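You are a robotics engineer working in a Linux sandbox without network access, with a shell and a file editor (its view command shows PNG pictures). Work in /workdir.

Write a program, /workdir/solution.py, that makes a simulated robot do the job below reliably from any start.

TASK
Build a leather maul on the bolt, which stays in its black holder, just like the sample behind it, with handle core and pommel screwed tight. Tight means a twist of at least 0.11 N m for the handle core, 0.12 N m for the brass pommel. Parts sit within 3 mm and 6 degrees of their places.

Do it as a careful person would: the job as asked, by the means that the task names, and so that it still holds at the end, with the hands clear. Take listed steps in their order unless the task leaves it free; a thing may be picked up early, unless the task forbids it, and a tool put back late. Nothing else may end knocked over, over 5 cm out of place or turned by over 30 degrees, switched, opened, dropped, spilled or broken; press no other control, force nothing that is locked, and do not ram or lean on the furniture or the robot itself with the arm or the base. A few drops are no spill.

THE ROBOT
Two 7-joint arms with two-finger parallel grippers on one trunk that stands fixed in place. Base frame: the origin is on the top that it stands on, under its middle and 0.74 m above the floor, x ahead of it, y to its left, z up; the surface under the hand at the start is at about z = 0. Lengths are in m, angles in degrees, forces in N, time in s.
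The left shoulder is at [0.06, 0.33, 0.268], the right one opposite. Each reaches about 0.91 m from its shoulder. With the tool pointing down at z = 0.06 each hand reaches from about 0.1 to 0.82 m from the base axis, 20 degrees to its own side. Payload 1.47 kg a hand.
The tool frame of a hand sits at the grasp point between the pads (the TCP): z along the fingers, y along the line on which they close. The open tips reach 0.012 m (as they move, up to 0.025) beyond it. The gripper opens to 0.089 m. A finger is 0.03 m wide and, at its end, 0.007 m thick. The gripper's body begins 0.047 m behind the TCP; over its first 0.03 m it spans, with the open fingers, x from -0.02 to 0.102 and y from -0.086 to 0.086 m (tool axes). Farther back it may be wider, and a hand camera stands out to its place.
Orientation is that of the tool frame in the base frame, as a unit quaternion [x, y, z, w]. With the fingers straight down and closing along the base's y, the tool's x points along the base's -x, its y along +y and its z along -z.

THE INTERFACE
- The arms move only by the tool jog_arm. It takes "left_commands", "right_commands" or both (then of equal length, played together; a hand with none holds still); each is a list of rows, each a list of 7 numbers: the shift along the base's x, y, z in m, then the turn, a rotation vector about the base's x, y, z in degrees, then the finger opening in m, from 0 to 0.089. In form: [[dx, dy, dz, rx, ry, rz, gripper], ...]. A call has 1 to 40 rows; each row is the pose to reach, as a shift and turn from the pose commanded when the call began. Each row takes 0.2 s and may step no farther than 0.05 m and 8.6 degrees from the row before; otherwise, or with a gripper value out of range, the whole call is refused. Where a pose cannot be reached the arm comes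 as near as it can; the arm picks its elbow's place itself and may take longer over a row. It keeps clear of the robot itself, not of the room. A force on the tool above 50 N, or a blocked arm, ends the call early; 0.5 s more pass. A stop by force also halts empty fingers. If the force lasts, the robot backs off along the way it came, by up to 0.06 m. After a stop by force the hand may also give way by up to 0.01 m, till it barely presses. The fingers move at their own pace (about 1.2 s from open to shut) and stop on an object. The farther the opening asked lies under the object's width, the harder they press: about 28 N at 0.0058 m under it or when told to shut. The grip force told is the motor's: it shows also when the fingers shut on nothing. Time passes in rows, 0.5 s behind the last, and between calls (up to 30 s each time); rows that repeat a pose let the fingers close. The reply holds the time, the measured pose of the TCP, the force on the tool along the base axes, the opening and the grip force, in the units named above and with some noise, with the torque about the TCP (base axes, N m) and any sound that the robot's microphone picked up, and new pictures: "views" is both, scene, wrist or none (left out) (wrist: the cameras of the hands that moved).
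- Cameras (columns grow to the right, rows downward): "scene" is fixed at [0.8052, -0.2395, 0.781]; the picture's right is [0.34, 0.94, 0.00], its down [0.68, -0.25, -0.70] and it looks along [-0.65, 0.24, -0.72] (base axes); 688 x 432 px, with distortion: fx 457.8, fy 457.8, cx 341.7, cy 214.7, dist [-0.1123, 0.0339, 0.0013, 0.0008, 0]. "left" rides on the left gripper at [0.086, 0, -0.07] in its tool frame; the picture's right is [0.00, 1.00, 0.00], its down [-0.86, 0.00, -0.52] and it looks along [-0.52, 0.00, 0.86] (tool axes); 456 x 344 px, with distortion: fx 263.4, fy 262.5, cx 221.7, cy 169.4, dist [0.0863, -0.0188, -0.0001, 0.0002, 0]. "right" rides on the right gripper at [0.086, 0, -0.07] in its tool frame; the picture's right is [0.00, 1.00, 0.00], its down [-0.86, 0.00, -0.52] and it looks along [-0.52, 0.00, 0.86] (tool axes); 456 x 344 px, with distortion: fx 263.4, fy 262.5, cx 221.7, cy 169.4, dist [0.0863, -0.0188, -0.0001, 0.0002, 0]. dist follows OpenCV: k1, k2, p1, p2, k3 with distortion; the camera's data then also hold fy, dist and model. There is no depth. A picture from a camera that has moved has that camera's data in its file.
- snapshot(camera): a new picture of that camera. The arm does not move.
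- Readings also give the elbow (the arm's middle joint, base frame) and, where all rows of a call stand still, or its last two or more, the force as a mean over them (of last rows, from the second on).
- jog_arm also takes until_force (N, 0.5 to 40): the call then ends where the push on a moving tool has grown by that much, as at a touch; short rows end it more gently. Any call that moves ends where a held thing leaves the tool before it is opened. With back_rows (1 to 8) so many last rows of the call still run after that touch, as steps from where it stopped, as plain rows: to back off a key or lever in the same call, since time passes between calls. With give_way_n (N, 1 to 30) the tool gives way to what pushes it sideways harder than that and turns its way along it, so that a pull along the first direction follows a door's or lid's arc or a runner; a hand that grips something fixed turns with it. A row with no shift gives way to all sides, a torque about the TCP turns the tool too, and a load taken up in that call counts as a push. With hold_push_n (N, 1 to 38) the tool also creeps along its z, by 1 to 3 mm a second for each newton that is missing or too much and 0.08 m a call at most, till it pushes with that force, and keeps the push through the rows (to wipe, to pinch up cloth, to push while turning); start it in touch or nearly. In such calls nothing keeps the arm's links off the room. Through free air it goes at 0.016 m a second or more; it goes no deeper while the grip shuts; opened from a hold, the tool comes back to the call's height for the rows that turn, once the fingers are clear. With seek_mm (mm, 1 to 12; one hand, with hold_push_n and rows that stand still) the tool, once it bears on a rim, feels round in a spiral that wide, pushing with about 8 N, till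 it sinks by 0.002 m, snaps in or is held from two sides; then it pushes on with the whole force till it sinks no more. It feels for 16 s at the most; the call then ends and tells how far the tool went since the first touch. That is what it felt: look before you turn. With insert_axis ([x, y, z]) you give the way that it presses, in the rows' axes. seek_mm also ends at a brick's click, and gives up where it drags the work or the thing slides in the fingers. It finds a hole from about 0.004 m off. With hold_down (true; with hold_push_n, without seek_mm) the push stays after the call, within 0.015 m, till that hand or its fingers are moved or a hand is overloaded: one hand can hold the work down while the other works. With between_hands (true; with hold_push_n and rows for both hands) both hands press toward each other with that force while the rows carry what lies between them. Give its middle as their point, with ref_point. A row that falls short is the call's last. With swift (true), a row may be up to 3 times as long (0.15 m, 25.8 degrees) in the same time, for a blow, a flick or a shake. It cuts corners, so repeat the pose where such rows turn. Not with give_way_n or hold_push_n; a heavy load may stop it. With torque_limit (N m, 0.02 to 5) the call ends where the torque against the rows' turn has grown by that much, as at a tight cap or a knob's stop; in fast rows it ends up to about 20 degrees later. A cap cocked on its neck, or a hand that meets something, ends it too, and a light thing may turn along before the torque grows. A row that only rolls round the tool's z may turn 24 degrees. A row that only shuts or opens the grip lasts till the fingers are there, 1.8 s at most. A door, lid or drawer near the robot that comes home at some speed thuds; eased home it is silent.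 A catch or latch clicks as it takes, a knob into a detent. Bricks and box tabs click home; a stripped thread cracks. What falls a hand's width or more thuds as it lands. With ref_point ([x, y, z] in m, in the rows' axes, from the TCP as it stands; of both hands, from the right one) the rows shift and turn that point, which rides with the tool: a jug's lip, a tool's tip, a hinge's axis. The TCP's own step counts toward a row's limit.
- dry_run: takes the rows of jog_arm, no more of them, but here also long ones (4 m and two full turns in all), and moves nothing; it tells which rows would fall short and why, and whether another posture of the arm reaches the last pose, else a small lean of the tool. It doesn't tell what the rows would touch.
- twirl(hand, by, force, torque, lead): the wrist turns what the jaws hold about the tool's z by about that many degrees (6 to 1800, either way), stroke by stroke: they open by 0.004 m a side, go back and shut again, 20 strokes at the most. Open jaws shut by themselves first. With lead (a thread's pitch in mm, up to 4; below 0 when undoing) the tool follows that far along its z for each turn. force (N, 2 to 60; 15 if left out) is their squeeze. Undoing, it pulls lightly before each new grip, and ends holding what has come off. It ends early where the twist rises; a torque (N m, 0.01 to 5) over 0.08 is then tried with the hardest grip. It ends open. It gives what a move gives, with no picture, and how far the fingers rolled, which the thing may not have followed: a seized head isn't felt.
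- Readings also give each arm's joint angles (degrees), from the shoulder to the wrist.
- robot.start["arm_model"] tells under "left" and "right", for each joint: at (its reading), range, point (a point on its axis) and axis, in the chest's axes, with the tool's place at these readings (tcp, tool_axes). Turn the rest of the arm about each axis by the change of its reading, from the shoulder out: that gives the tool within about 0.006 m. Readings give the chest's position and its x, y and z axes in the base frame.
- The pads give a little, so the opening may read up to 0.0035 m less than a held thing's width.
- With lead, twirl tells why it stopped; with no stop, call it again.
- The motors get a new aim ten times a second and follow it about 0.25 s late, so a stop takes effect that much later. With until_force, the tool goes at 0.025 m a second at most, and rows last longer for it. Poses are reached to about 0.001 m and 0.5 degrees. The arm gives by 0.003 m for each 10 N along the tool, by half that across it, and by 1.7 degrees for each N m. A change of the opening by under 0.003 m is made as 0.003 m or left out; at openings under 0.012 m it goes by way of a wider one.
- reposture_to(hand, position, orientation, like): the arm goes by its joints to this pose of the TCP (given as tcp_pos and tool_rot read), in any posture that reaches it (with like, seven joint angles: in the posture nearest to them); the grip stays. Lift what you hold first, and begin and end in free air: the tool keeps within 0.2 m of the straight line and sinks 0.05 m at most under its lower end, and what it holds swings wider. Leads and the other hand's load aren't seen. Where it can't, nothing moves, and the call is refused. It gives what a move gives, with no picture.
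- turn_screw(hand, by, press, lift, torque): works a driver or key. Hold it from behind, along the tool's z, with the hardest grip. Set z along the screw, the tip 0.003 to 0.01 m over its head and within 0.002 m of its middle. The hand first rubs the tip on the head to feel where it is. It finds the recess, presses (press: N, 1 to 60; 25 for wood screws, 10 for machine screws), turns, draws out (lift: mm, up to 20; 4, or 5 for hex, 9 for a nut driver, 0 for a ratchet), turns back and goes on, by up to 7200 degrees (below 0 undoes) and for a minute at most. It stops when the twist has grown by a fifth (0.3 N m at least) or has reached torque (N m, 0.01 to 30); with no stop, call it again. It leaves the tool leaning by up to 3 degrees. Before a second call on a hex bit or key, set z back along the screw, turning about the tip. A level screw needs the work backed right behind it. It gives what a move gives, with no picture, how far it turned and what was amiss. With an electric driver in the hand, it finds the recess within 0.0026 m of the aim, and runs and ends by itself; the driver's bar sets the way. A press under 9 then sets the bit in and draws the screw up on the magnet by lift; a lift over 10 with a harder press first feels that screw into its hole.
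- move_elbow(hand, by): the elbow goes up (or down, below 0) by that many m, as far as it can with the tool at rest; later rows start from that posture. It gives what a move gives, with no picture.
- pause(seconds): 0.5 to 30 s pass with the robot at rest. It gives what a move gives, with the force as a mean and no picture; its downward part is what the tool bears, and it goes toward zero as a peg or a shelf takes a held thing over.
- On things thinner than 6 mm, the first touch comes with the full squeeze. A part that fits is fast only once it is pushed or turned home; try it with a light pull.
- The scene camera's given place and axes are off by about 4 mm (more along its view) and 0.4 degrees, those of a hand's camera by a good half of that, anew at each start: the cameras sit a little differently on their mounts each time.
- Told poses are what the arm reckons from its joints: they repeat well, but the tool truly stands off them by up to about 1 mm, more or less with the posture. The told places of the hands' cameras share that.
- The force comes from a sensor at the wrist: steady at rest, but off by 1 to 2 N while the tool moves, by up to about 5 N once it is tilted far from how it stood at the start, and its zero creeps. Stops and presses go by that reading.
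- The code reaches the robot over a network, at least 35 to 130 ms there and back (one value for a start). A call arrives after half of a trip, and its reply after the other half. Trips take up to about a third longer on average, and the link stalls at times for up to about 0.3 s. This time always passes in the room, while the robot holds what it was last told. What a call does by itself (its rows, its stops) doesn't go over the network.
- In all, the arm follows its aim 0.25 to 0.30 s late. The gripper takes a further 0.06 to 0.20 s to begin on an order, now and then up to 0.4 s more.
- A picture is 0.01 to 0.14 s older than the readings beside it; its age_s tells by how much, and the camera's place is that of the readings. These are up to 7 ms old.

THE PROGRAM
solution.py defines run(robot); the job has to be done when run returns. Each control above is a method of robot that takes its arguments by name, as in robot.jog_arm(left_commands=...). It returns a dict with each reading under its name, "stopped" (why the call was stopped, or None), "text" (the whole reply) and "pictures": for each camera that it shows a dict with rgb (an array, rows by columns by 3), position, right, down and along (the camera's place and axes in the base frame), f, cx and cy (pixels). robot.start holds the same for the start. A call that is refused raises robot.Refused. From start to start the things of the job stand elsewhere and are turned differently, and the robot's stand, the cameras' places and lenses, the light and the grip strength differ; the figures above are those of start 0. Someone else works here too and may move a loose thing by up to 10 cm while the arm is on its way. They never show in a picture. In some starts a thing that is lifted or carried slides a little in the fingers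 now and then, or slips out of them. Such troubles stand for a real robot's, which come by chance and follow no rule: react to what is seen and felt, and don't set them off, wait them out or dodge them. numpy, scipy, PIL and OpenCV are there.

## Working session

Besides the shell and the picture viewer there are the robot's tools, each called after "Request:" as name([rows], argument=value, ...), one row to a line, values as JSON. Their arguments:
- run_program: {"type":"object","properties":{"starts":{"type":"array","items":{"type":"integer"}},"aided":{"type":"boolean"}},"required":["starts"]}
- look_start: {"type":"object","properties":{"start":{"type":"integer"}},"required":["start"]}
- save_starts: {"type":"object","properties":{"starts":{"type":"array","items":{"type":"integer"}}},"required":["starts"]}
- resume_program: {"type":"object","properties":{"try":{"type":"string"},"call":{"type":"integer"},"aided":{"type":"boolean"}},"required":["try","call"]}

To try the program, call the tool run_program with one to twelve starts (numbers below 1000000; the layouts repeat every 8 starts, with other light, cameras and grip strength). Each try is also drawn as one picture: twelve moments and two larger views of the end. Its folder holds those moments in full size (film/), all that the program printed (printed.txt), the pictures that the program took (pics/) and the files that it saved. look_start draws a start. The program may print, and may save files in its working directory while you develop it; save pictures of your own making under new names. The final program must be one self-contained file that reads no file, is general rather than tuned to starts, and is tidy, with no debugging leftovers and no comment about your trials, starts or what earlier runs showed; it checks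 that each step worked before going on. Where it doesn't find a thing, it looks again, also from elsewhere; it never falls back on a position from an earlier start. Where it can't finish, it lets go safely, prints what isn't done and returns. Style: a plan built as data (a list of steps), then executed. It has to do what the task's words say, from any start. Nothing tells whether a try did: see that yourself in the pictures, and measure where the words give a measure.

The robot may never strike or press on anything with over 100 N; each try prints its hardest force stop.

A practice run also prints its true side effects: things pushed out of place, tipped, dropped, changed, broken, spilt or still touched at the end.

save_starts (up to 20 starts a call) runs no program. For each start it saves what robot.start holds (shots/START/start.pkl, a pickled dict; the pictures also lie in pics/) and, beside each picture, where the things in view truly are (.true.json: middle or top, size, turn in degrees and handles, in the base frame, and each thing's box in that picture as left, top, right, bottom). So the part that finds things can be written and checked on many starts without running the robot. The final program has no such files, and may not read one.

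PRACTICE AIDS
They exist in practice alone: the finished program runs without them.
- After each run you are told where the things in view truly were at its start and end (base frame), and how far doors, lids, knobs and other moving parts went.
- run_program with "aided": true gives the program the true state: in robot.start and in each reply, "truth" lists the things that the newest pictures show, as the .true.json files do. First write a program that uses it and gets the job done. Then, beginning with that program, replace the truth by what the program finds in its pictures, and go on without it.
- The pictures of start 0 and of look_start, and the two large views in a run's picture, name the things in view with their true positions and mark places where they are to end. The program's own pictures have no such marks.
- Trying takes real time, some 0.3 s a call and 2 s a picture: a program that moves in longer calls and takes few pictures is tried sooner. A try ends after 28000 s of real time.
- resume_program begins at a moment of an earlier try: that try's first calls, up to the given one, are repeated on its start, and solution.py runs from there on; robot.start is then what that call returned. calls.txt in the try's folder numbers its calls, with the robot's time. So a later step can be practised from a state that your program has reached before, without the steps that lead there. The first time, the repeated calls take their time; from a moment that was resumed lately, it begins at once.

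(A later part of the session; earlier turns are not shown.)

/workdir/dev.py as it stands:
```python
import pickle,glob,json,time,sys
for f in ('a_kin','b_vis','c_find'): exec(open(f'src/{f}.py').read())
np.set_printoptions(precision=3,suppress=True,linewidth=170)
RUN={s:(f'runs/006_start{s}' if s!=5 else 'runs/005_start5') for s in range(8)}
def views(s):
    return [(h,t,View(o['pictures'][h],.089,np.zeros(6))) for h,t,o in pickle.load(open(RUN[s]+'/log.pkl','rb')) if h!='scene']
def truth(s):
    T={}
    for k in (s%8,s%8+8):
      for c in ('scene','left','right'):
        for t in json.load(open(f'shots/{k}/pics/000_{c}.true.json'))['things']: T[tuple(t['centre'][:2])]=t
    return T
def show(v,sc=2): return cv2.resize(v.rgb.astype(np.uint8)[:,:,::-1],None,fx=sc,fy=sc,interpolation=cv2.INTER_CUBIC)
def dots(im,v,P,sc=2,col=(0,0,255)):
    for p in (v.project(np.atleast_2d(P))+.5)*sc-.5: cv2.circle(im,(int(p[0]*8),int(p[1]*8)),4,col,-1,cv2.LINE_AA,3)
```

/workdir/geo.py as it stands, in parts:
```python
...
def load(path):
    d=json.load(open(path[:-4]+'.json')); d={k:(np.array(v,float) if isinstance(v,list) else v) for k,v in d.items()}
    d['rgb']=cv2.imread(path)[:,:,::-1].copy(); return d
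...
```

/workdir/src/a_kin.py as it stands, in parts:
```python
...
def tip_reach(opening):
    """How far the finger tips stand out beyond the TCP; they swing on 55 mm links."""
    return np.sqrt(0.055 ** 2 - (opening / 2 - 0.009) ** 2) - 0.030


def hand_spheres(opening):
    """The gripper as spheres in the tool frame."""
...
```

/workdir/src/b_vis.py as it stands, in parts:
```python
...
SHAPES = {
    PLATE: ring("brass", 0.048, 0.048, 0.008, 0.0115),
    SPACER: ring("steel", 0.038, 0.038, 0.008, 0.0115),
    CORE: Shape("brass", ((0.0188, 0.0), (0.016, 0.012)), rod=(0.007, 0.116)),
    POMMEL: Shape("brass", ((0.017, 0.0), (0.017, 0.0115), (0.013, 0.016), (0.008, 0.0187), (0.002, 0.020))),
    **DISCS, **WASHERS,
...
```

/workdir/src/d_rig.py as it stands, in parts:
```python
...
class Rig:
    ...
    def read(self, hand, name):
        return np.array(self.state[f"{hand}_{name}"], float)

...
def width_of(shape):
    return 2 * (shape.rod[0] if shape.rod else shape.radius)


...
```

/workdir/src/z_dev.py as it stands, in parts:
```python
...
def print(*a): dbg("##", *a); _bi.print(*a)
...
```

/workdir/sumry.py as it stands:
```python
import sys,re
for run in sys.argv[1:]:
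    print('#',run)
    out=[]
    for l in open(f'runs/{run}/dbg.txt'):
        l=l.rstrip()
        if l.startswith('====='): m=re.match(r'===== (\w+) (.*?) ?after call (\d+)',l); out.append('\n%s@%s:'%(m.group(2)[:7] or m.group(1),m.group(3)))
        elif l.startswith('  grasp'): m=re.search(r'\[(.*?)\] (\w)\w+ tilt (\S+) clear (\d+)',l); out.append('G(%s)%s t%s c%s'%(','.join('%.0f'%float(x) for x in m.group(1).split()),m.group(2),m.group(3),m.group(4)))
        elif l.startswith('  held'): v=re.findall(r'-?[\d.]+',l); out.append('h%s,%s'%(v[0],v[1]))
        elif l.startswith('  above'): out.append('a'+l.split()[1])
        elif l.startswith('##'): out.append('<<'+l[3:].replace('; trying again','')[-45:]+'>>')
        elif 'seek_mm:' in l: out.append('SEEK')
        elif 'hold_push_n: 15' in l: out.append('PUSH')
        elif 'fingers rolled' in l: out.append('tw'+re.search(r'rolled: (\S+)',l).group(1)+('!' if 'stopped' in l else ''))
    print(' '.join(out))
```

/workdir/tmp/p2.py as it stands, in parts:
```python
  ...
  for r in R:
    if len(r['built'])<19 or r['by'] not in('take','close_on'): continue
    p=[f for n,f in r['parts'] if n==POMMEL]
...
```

```bash
cd /workdir && sed -n 283,297p runs/014_start1/dbg.txt | cut -c1-230; python3 sumry.py 014_start1 | tail -n +25; grep -n -B12 -A3 "did not close" runs/014_start1/dbg.txt | cut -c1-230 | head -24;  grep -n -B4 -A3 "refused" runs/014_start1/dbg.txt | cut -c1-230 | head -24; grep -n -A3 "seek_mm:" runs/014_start1/dbg.txt | cut -c1-420 | head -12
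```

```text
  grasp steel spacer [ 394.9 -204.4] left tilt 0 clear 20 [  58   45    0   86    0   49 -152]
224 377.2 jog_a l [223.7  -1.9 185.6] [  62  -16    2  141    0   55 -156] F [0.1 0.2 0.1] T [-3.  3. -4.] g 49.6 {n: 2, d: [0.0, 0.0, 0.0, 0.0, 0.0, 0.0, 50.0]} 
225 379.5 repos l [ 308.5 -116.9  200.8] [  60    9    1  110    0   61 -154] F [-0.2  0.3 -0.3] T [-4. -2. -3.] g 49.6 {dq: 0} 
226 380.9 repos l [ 394.8 -203.6  161. ] [  57   35    1   80    0   66 -152] F [ 0.   0.2 -0.3] T [-3.  2. -3.] g 49.6 {dq: 0} 
227 snap left
228 382.3 repos l [ 394.6 -204.3   66.8] [  56   41    2   85   -1   54 -152] F [-0.1  0.4 -0.1] T [-6. -1. -3.] g 49.6 {dq: 1} 
229 snap left
230 383.7 jog_a l [ 394.4 -205.3   50.3] [  56   43    2   85   -2   52 -151] F [0.  0.2 0. ] T [-3.  2. -4.] g 49.6 {until_force: 6, n: 1, d: [-0.4, -1.1, -16.0, 0.0, 0.0, -0.0, 50.0]} 
231 386.0 jog_a l [ 394.1 -205.    26.1] [  56   45    2   86   -2   49 -151] F [0.  0.2 0.4] T [-3.  2. -3.] g 49.6 {until_force: 6, n: 8, d: [0.0, 0.0, -24.0, -0.0, -0.0, 0.0, 50.0]} 
232 388.0 jog_a l [ 394.1 -204.9   26.1] [  56   45    2   86   -2   49 -151] F [0.1 0.2 0.3] T [-2.  1. -3.] g 37.7 {n: 2, d: [0.0, 0.0, 0.0, 0.0, 0.0, 0.0, 30.0]} 
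233 snap left
  held [-0.7 -1.3  0. ]
234 389.6 jog_a l [ 394.4 -204.4   66.5] [  57   41    1   85   -1   54 -152] F [ 0.1  0.1 -0.9] T [-2.  3. -3.] g 37.7 {n: 4, d: [0.4, 1.1, 40.0, 0.0, 0.0, 0.0, 30.0]} 
235 390.6 repos l [ 395.1 -204.1  161.3] [  56   35    3   80   -2   66 -151] F [ 0.5  0.  -0.4] T [ 0.  8. -4.] g 37.7 {dq: 2} 
236 392.1 repos l [ 332.9 -143.9  199. ] [  55   16    6  102   -2   61 -152] F [ 0.3 -0.4  0.9] T [ 5.  7. -4.] g 30.0 {dq: 7} stopped (left hand): the held thing left the tool; the commanded pose is now the measured one
tan was@426: G(400,140)l t0 c20 h0.1,1.6 h0.8,1.4 a-0.1 a0.9 
red was@451: G(260,127)l t0 c20 h-1.6,1.6 h-1.3,1.5 a-0.3 a-0.3 
brown w@470: G(371,288)l t0 c20 h0.,1.7 h-2.8,0.6 <<the brown washer has slid in the fingers>> 
brown w@484: G(160,-140)l t0 c20 h-0.5,0.4 h-0.4,0.7 a-0.4 a0.7 
brown w@510: G(291,317)r t0 c20 h0.1,0. h-4.,0. <<the brown washer has slid in the fingers>> 
brown w@531: G(330,110)r t0 c20 h-0.3,-0.1 h0.1,0.1 a0.2 a0.9 
tan was@555: G(108,-4)r t-10 c13 h-0.3,0.3 G(150,-140)l t0 c20 h-0.1,1.2 h-0.5,1.5 a-0.5 a0.6 
black w@598: G(169,112)l t0 c20 h-0.5,0.8 h0.,1.6 <<the black washer has slid in the fingers>> 
black w@612: G(160,-140)l t0 c20 h0.1,2.4 h-0.1,1.1 <<the black washer has slid in the fingers>> 
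black w@633: G(160,-140)l t0 c20 h-0.3,0.5 h0.5,2. <<the black washer has slid in the fingers>> 
black w@654: G(160,-140)l t0 c20 h0.2,0.5 h-2.8,0.7 <<the black washer has slid in the fingers>> 
black w@675: G(160,-140)l t0 c20 h-0.3,0.7 h-0.6,0.9 a0.1 a0.8 
brass p@701: G(98,206)r t0 c15 h0.1,0.3 h0.3,0.5 a4.8 tw480.0 tw480.0 tw288.0! tw1.0! 
inspect@733:
74-65 120.3 repos l [ 290.  -220.5  160. ] [65 28  3 91 -2 61 18] F [-0.3 -0.3  0.2] T [ 5. -4. -1.] g 59.6 {dq: 3} 
75-  grasp brass plate [ 290. -220.] left tilt 0 clear 20 [67 39  0 97  0 44 17]
76-66 121.3 repos l [ 290.2 -220.2  159.3] [65 28  3 91 -2 61 18] F [-0.2 -0.3 -0.2] T [ 3. -3. -2.] g 59.6 {dq: 3} 
77-67 snap left
78-68 122.9 repos l [ 289.5 -220.    64.6] [66 35  1 96 -1 49 18] F [-0.1  0.3 -0.6] T [-4. -2. -2.] g 59.6 {dq: 1} 
79-69 snap left
80-70 124.3 jog_a l [ 288.5 -221.2   49. ] [66 37  1 96 -1 47 18] F [ 0.1 -0.4  0.2] T [ 4.  0. -2.] g 59.6 {until_force: 6, n: 1, d: [-1.7, -1.3, -16.0, 0.0, 0.0, -0.0, 60.0]} 
81-71 126.6 jog_a l [ 288.4 -221.    24.5] [66 39  1 97 -1 44 18] F [ 0.1 -0.3  0.2] T [ 4.  2. -2.] g 59.6 {until_force: 6, n: 8, d: [0.0, 0.0, -24.0, 0.0, 0.0, -0.0, 60.0]} 
82-72 128.0 jog_a l [ 288.5 -221.2   24.7] [66 39  1 97 -1 44 18] F [-0.1  0.   0.1] T [ 0. -1. -2.] g 39.6 {n: 2, d: [0.0, 0.0, 0.0, 0.0, 0.0, 0.0, 40.0]} 
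83-73 129.7 jog_a l [ 288.5 -221.2   24.7] [66 39  1 97 -1 44 18] F [-0.1  0.   0.2] T [ 1. -2. -2.] g 59.6 {n: 2, d: [0.0, 0.0, 0.0, 0.0, 0.0, 0.0, 60.0]} 
84-74 131.1 jog_a l [ 290.1 -220.    64.6] [66 35  2 96 -1 49 18] F [ 0.  -0.3  0.4] T [ 4.  0. -2.] g 59.6 {n: 4, d: [1.7, 1.3, 40.0, 0.0, 0.0, 0.0, 60.0]} 
85-75 132.2 repos l [ 290.4 -220.1  159.5] [65 28  2 91 -1 61 18] F [-0.2 -0.1  0. ] T [ 2. -3. -2.] g 59.6 {dq: 2} 
86:## the fingers did not close on the brass plate; trying again
87-===== thread brass plate after call 75 real 258
88-  grasp brass plate [ 288.3 -221.3] left tilt 0 clear 20 [68 39  0 96  0 44 38]
89-76 133.5 repos l [ 288.3 -221.3  160.2] [68 28  0 91  0 61 37] F [-0.2  0.1  0.2] T [-1. -2. -3.] g 59.6 {dq: 0} 
549-===== thread tan washer after call 422 real 1696
550-423 802.9 repos l [317.5  24.2 283.4] [ 74 -18 -23 125  -3  70  22] F [ 0.3  0.1 -0.1] T [-1.  7. -4.] g 31.6 {dq: 3} 
551-424 804.2 repos l [400.5  71.3 239.2] [ 89 -14 -50 125  -8  64  21] F [ 0.1 -0.1 -0.3] T [ 0.  3. -4.] g 31.6 {dq: 4} 
552-425 805.7 repos l [469.1 141.4 193.5] [107 -10 -80 124 -12  58  20] F [ 0.   0.1 -0.1] T [-2.  3. -4.] g 31.6 {dq: 3} 
553:426 reposture_to EXC reposture_to was refused: it found no way there; nothing moved
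554:## reposture_to was refused: it found no way there; nothing moved; trying again
555-===== thread tan washer after call 426 real 1705
556-427 807.0 repos l [443.6 158.2 161.1] [ 96 -14 -70 133 -16  52  17] F [0.3 0.3 0. ] T [-5.  6. -4.] g 31.6 {dq: 3} 
557-428 808.5 repos l [400.3 139.9  66.9] [ 127  -13 -100  145  -22   35   25] F [ 0.3  0.2 -0.1] T [-3.  7. -4.] g 31.6 {dq: 1} 
113:93 170.0 jog_a l [224.5  -3.1 142.4] [ 63 -12   1 145   0  47  34] F [ 0.3 -0.6  6.6] T [ 7. -3. -3.] g 47.6 {hold_push_n: 8, seek_mm: 4, n: 3, d: [0.0, 0.0, 0.0, 0.0, 0.0, 0.0, 40.0]} 
114-     > left joints allow a turn about the tool's z of: [250.0, -150.0] | the left tool went since the first touch: [-0.0002, 0.0004, -0.0002]
115-94 171.5 jog_a l [224.8  -1.9 141.6] [ 63 -12   1 145   0  46  34] F [ 0.2  0.  -1.1] T [ 1.  4. -3.] g 47.6 {until_force: 4, n: 4, d: [0.0, 0.0, -5.2, 0.0, 0.0, 0.0, 40.0]} stopped in row 4 (left hand): the force on the tool changed by as much as was asked; the commanded pose now lies on the row's line, as far along as the tool got
116-     > left joints allow a turn about the tool's z of: [250.0, -150.0] | stopped in row 4 (left hand): the force on the tool changed by as much as was asked; the commanded pose now lies on the row's line, as far along as the tool got
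--
118:95 183.3 jog_a l [224.8   2.3  71.6] [ 62  -3   2 151   2  31  31] F [ 0.1 -0.7  0.7] T [ 0.  1. -2.] g 47.6 {hold_push_n: 8, seek_mm: 4, n: 3, d: [0.0, 0.0, 0.0, 0.0, 0.0, 0.0, 40.0]} stopped in row 3 (left hand): it sank and bears again, or is held from two sides; the commanded pose is now the measured one
119-     > left joints allow a turn about the tool's z of: [200.0, -140.0] | the left tool went since the first touch: [0.0003, 0.0035, 0.0004] | stopped in row 3 (left hand): it sank and bears again, or is held from two sides; the commanded pose is now the measured one
120-96 185.1 jog_a l [224.7   2.7  76. ] [ 62  -4   2 151   2  32  31] F [ 0.3 -0.8 -1.3] T [ 2.  2. -3.] g 47.6 {until_force: 8, n: 2, d: [0.0, 0.0, 4.9, 0.0, 0.0, 0.0, 40.0]} 
121-  above -0.5
```

```bash
cd /workdir && for s in 0 1 2 3; do echo "# $s"; grep -A1 -E "twirl|hold_push_n: 5" runs/014_start$s/dbg.txt | grep -v "^--" | grep -v snap | head -12 | sed -e 's/[a-z]* joints allow a turn about the tool.s z of: [^|]*|\?//' -e 's/, lead: np.float64(1.5)//' | cut -c1-250; done; grep -h -o "left_gripper_force: [0-9.]*" -r runs/014_start*/printed.txt | head; head -c 1500 runs/014_start0/calls.txt
```

```text
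# 0
214 339.4 jog_a l [225.5  -0.3 208.7] [ 85 -19 -20 139  -7  60 -81] F [-1.2 -0.3  2.3] T [ 0.  4. -2.] g 14.1 {hold_push_n: 5, torque_limit: 0.1, n: 10, d: [0.0, 0.0, 0.0, 0.0, 0.0, -200.0, 6.0]} 
     > 
216 370.2 twirl l [226.2   0.2 206.2] [ 135  -41  -61  136  -37   72 -176] F [-0.4 -0.6 -0.5] T [ 9. -6.  0.] g 22.1 {by: 480, torque: 0.13} 
     > fingers rolled: 480.0 | strokes: 4
217 409.7 twirl l [226.   -0.  204.6] [  98  -20  -32  138  -12   61 -137] F [-0.5 -0.6 -0.3] T [ 8. -7. -1.] g 22.1 {by: 480, torque: 0.13} 
     > fingers rolled: 480.0 | strokes: 4
218 445.7 twirl l [225.5  -1.  203.1] [ 88 -19 -23 139  -8  59 -28] F [-0.6 -0.5 -0.6] T [ 7. -9.  0.] g 22.1 {by: 480, torque: 0.13} the twist at the wrist rose to the torque asked for
     > fingers rolled: 296.0 | strokes: 4 | stopped: the twist at the wrist rose to the torque asked for
219 459.0 twirl l [225.4  -1.1 203. ] [ 91 -19 -26 139 -10  60 -63] F [-0.5 -0.8 -0.3] T [13. -7.  0.] g 22.1 {by: 60, torque: 0.16} the twist at the wrist rose to the torque asked for
     > fingers rolled: 15.0 | strokes: 2 | stopped: the twist at the wrist rose to the torque asked for
517 944.1 jog_a r [225.9   0.7 256.3] [ 29 -24  30 132  12  69  83] F [-1.2 -0.3  4.3] T [-16.  -5.   2.] g 33.3 {hold_push_n: 5, torque_limit: 0.1, n: 10, d: [0.0, 0.0, 0.0, 0.0, 0.0, -200.0, 26.0]} 
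     > 
# 1
293 468.9 jog_a l [224.7  -1.8 209.1] [ 84 -19 -19 138  -7  60 -81] F [0.1 1.4 3.9] T [ 3. 11. -2.] g 14.0 {hold_push_n: 5, torque_limit: 0.1, n: 10, d: [0.0, 0.0, 0.0, 0.0, 0.0, -200.0, 6.0]} 
     > 
295 499.0 twirl l [224.5  -0.6 208.1] [ 135  -41  -60  136  -37   72 -175] F [ 0.   0.4 -0.1] T [-7.  1. -5.] g 22.4 {by: 480, torque: 0.13} 
     > fingers rolled: 480.0 | strokes: 4
296 537.0 twirl l [225.   -0.8 206.5] [  97  -21  -31  138  -12   60 -137] F [ 0.3 -0.1  0. ] T [ 0.  6. -5.] g 22.4 {by: 480, torque: 0.13} 
     > fingers rolled: 480.0 | strokes: 4
297 601.3 twirl l [224.9   0.4 205. ] [ 74 -18  -9 138  -4  60 -18] F [ 0.1 -0.1  0.1] T [ 1.  3. -5.] g 22.0 {by: 480, torque: 0.13} the twist at the wrist rose to the torque asked for
     > fingers rolled: 395.0 | strokes: 8 | stopped: the twist at the wrist rose to the torque asked for
298 609.0 twirl l [224.9   0.  204.7] [ 66 -17  -3 138  -1  60 -79] F [ 0.1 -0.1  0. ] T [ 2.  3. -5.] g 22.4 {by: 60, torque: 0.16} 
     > fingers rolled: 60.0 | strokes: 1
726 1241.9 jog_a r [223.8   0.1 255.7] [ 29 -24  30 133  13  69  82] F [-0.3  0.4  4. ] T [-19.   9.   5.] g 33.6 {hold_push_n: 5, torque_limit: 0.1, n: 10, d: [0.0, 0.0, 0.0, 0.0, 0.0, -200.0, 26.0]} 
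     > 
# 2
251 393.6 jog_a r [224.8   0.3 209.1] [ 31 -21  30 138  12  60  84] F [-0.3  0.3  2.8] T [-8.  5.  0.] g 13.9 {hold_push_n: 5, torque_limit: 0.1, n: 10, d: [0.0, 0.0, 0.0, 0.0, 0.0, -200.0, 6.0]} 
     > 
253 431.4 twirl r [224.5   0.8 207.1] [ 31 -21  30 138  11  60  24] F [0.4 0.2 0.1] T [-1.  6.  1.] g 22.1 {by: 480, torque: 0.13} 
     > fingers rolled: 480.0 | strokes: 5
254 461.2 twirl r [224.   -0.1 205.2] [  9 -28  50 138  24  64 134] F [0.4 0.2 0. ] T [-1.  7.  0.] g 22.1 {by: 480, torque: 0.13} 
     > fingers rolled: 480.0 | strokes: 4
255 496.4 twirl r [224.8  -0.1 205. ] [ 28 -21  33 139  13  60  37] F [0.3 0.2 0.2] T [-1.  5.  0.] g 22.1 {by: 480, torque: 0.13} the twist at the wrist rose to the torque asked for
     > fingers rolled: 288.0 | strokes: 4 | stopped: the twist at the wrist rose to the torque asked for
256 505.0 twirl r [225.   -0.6 204.9] [ 17 -24  42 138  19  62  93] F [0.1 0.3 0.1] T [-3.  3.  0.] g 22.1 {by: 60, torque: 0.16} 
     > fingers rolled: 60.0 | strokes: 1
# 3
274 415.9 jog_a l [224.2   0.1 209.1] [ 85 -20 -20 139  -8  60 -80] F [0.7 0.5 3.6] T [-6. -2.  1.] g 14.1 {hold_push_n: 5, torque_limit: 0.1, n: 10, d: [0.0, 0.0, 0.0, 0.0, 0.0, -200.0, 6.0]} 
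     > 
276 446.3 twirl l [225.2   0.1 205.9] [ 135  -42  -61  136  -38   71 -176] F [-0.1  0.   0.2] T [-1. -3.  1.] g 22.1 {by: 480, torque: 0.13} 
     > fingers rolled: 480.0 | strokes: 4
277 484.7 twirl l [225.6   0.7 203.7] [  97  -21  -31  139  -12   60 -137] F [ 0.1  0.3 -0.1] T [-5. -1.  1.] g 22.1 {by: 480, torque: 0.13} 
     > fingers rolled: 480.0 | strokes: 4
278 521.0 twirl l [225.3  -0.  202. ] [ 88 -19 -23 139  -8  59 -34] F [0.2 0.5 0.3] T [-7.  2.  1.] g 22.1 {by: 480, torque: 0.13} the twist at the wrist rose to the torque asked for
     > fingers rolled: 298.0 | strokes: 4 | stopped: the twist at the wrist rose to the torque asked for
279 529.6 twirl l [224.5  -0.1 201.8] [  72  -18   -8  139   -2   58 -100] F [ 0.  -0.1 -0.1] T [ 1. -1.  1.] g 22.1 {by: 60, torque: 0.16} 
     > fingers rolled: 60.0 | strokes: 1
1 1.6 s reposture_to
2 2.9 s reposture_to
3 4.5 s reposture_to
4 6.5 s reposture_to
5 8.5 s reposture_to
6 11.1 s reposture_to
7 13.7 s reposture_to
8 13.8 s snapshot
9 15.2 s reposture_to
10 16.4 s reposture_to
11 16.5 s snapshot
12 18.1 s reposture_to
13 19.7 s reposture_to
14 19.8 s snapshot
15 21.2 s reposture_to
16 21.3 s snapshot
17 23.4 s reposture_to
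18 25.0 s reposture_to
19 25.1 s snapshot
20 27.6 s reposture_to
21 27.7 s snapshot
22 30.2 s reposture_to
23 30.3 s snapshot
24 45.7 s reposture_to
25 47.6 s reposture_to
26 49.4 s reposture_to
27 50.9 s reposture_to
28 53.1 s reposture_to
29 54.5 s reposture_to
30 56.5 s reposture_to
31 56.6 s snapshot
32 58.4 s reposture_to
33 60.0 s reposture_to
34 61.6 s reposture_to
35 63.1 s reposture_to
36 63.2 s snapshot
37 65.5 s reposture_to
38 67.7 s reposture_to
39 67.8 s snapshot
40 70.2 s reposture_to
41 71.7 s reposture_to
42 71.8 s snapshot
43 74.5 s reposture_to
44 74.6 s snapshot
45 77.1 s reposture_to
46 77.2 s snapshot
47 93.1 s jog_arm
48 95.5 s reposture_to
49 97.1 s reposture_to
50 97.2 s snapshot
51 98.8 s reposture_to
52 98.9 s snapshot
53 100.2 s jog_arm
54 102.5 s jog_arm
55 104.7 s jog_arm
56 104.8 s snapshot
57 106.5 s jog_arm
58 107.6 s reposture_to
59 109.3 s reposture_to
60 111.1 s reposture_to
61 111.2 s snapshot
62 113.1 s jog_arm
63 116.4 s jog_arm
64 120.2 s jog_arm
65 121.7 s jog_arm
66 123.6 s jog_arm
67 125.0 s jog_arm
68 127.2 s reposture_to
69 127.3 s snapshot
70 129.1 s reposture_to
71 129.2 s sn
```

```bash
cd /workdir && grep -h "  parts" runs/014_start*/dbg.txt | awk -F';' '{print NF}'; cat > tmp/g4.py <<'E'
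__name__='x'
exec(open('tmp/g2.py').read())
POS=np.array([p['pos'] for p in P]); AX=np.array([p['ax'] for p in P]); OP=np.array([p['opening'] for p in P]); TIP=tip_reach(OP); TAG=np.array([p['tag'] for p in P])
TS=np.array([hand_spheres(o) for o in OP]); C=POS[:,None]+np.einsum('nij,nkj->nki',AX,TS[...,:3])
def model(x):
    B=x[:9].reshape(3,3); cb=np.c_[B[:,0],np.full(3,.33),B[:,1]]; z,r=x[9:11]
    g=(np.linalg.norm(C[:,:,None]-cb,axis=3)-TS[...,3:]-B[:,2]).min((1,2))
    S=np.stack([np.c_[0*OP,s*(OP/2+0.002),TIP+z] for s in(-1,1)],1); c=POS[:,None]+np.einsum('nij,nkj->nki',AX,S)
    return g,(np.linalg.norm(c[:,:,None]-cb,axis=3)-r-B[:,2]).min((1,2))
x0=np.array([0.033,0.081,0.063,0.074,0.063,0.064,0.068,0.135,0.053,-0.014,0.023])
for w in (100,0.1):
    o=least_squares(lambda x:np.r_[np.minimum(*model(x)),(x-x0)[:9]*w]*1e3,x0,loss='soft_l1',f_scale=1)
    a,b=model(o.x); e=np.minimum(a,b)*1e3
    print(o.x*1e3,o.cost,np.percentile(e,[0,2,10,50,90,98,100]),'pad',(b<a).sum(),np.percentile(e[b<a],[0,2,10,50,90,98,100]))
    for p,v in zip(P,e):
        if p['tag']=='A' and p['z']<0.05: print((p['tilt'],p['z'],round(v,1)),end=' ')
    print()
E
python3 tmp/g4.py | tail -4
python3 - <<'E'
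import pickle,collections,numpy as np
exec(open('/workdir/dev.py').read().replace("src/","/workdir/src/")); exec(open('/workdir/src/d_rig.py').read())
G=collections.defaultdict(list)
for s in range(4):
  for r in pickle.load(open(f'/workdir/runs/014_start{s}/views.pkl','rb')):
    if r['hold'] and r['by']=='close_on': G[r['hold']['name'][-12:] if 'washer' not in r['hold']['name'] else 'washer',r['hold']['name'][:2] if 'disc' in r['hold']['name'] else ''].append(round((r['gap']-width_of(SHAPES[r['hold']['name']]))*1e3,1))
for k in G: print(k,sorted(G[k]) if len(G[k])<12 else (min(G[k]),max(G[k])))
E
```

```text
19
20
20
20
[ 33.   81.   63.   74.   63.   64.   68.  135.   53.  -13.9  24.7] 824.2164588657415 [-11.5  -6.   -2.7   1.1   5.8   8.3  18.1] pad 201 [-11.5  -7.3  -2.9  -0.1   3.6   6.2  13.9]
(-30, 0.015, np.float64(-0.3)) (-30, 0.03, np.float64(-1.3)) (-40, 0.03, np.float64(-2.0)) (-30, 0.0475, np.float64(0.6)) (-40, 0.0475, np.float64(1.9)) (50, 0.015, np.float64(-6.0)) (60, 0.015, np.float64(-9.0)) (50, 0.03, np.float64(0.7)) (60, 0.03, np.float64(1.1)) (50, 0.0475, np.float64(0.3)) (60, 0.0475, np.float64(-0.9)) 
[ 35.1  60.5  70.1  76.1  59.6  68.3  64.9 141.7  56.9 -16.   17.4] 615.0248898056044 [-12.4  -7.1  -3.9   0.1   3.6   6.9  12.1] pad 68 [-5.1 -4.6 -2.5  0.1  1.3  4.1 12.1]
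(-30, 0.015, np.float64(-0.3)) (-30, 0.03, np.float64(-0.3)) (-40, 0.03, np.float64(-0.6)) (-30, 0.0475, np.float64(2.3)) (-40, 0.0475, np.float64(2.6)) (50, 0.015, np.float64(-6.2)) (60, 0.015, np.float64(-9.2)) (50, 0.03, np.float64(0.6)) (60, 0.03, np.float64(0.5)) (50, 0.0475, np.float64(0.3)) (60, 0.0475, np.float64(-0.8)) 
('brass plate', '') [-1.6, -1.2, -0.8, -0.4, -0.4]
('rawhide disc', '58') [-2.8, -1.7, -1.6, -1.3]
('rawhide disc', '54') [-2.7, -2.1, -1.9, -1.6, -1.3, -0.9]
('rawhide disc', '50') [-3.3, -2.3, -2.0, -1.9, -1.7, -1.1, -1.0]
('rawhide disc', '46') [-1.7, -1.5, -1.2, -1.2]
('rawhide disc', '42') [-2.3, -1.5, -1.2, -1.2]
('steel spacer', '') [-0.4, -0.3, -0.3, 0.0, 0.1]
('handle core', '') [-0.1, 0.0, 0.0, 0.1, 0.1]
('washer', '') (-1.3, 0.1)
('brass pommel', '') [-0.7, -0.7, -0.4]
```

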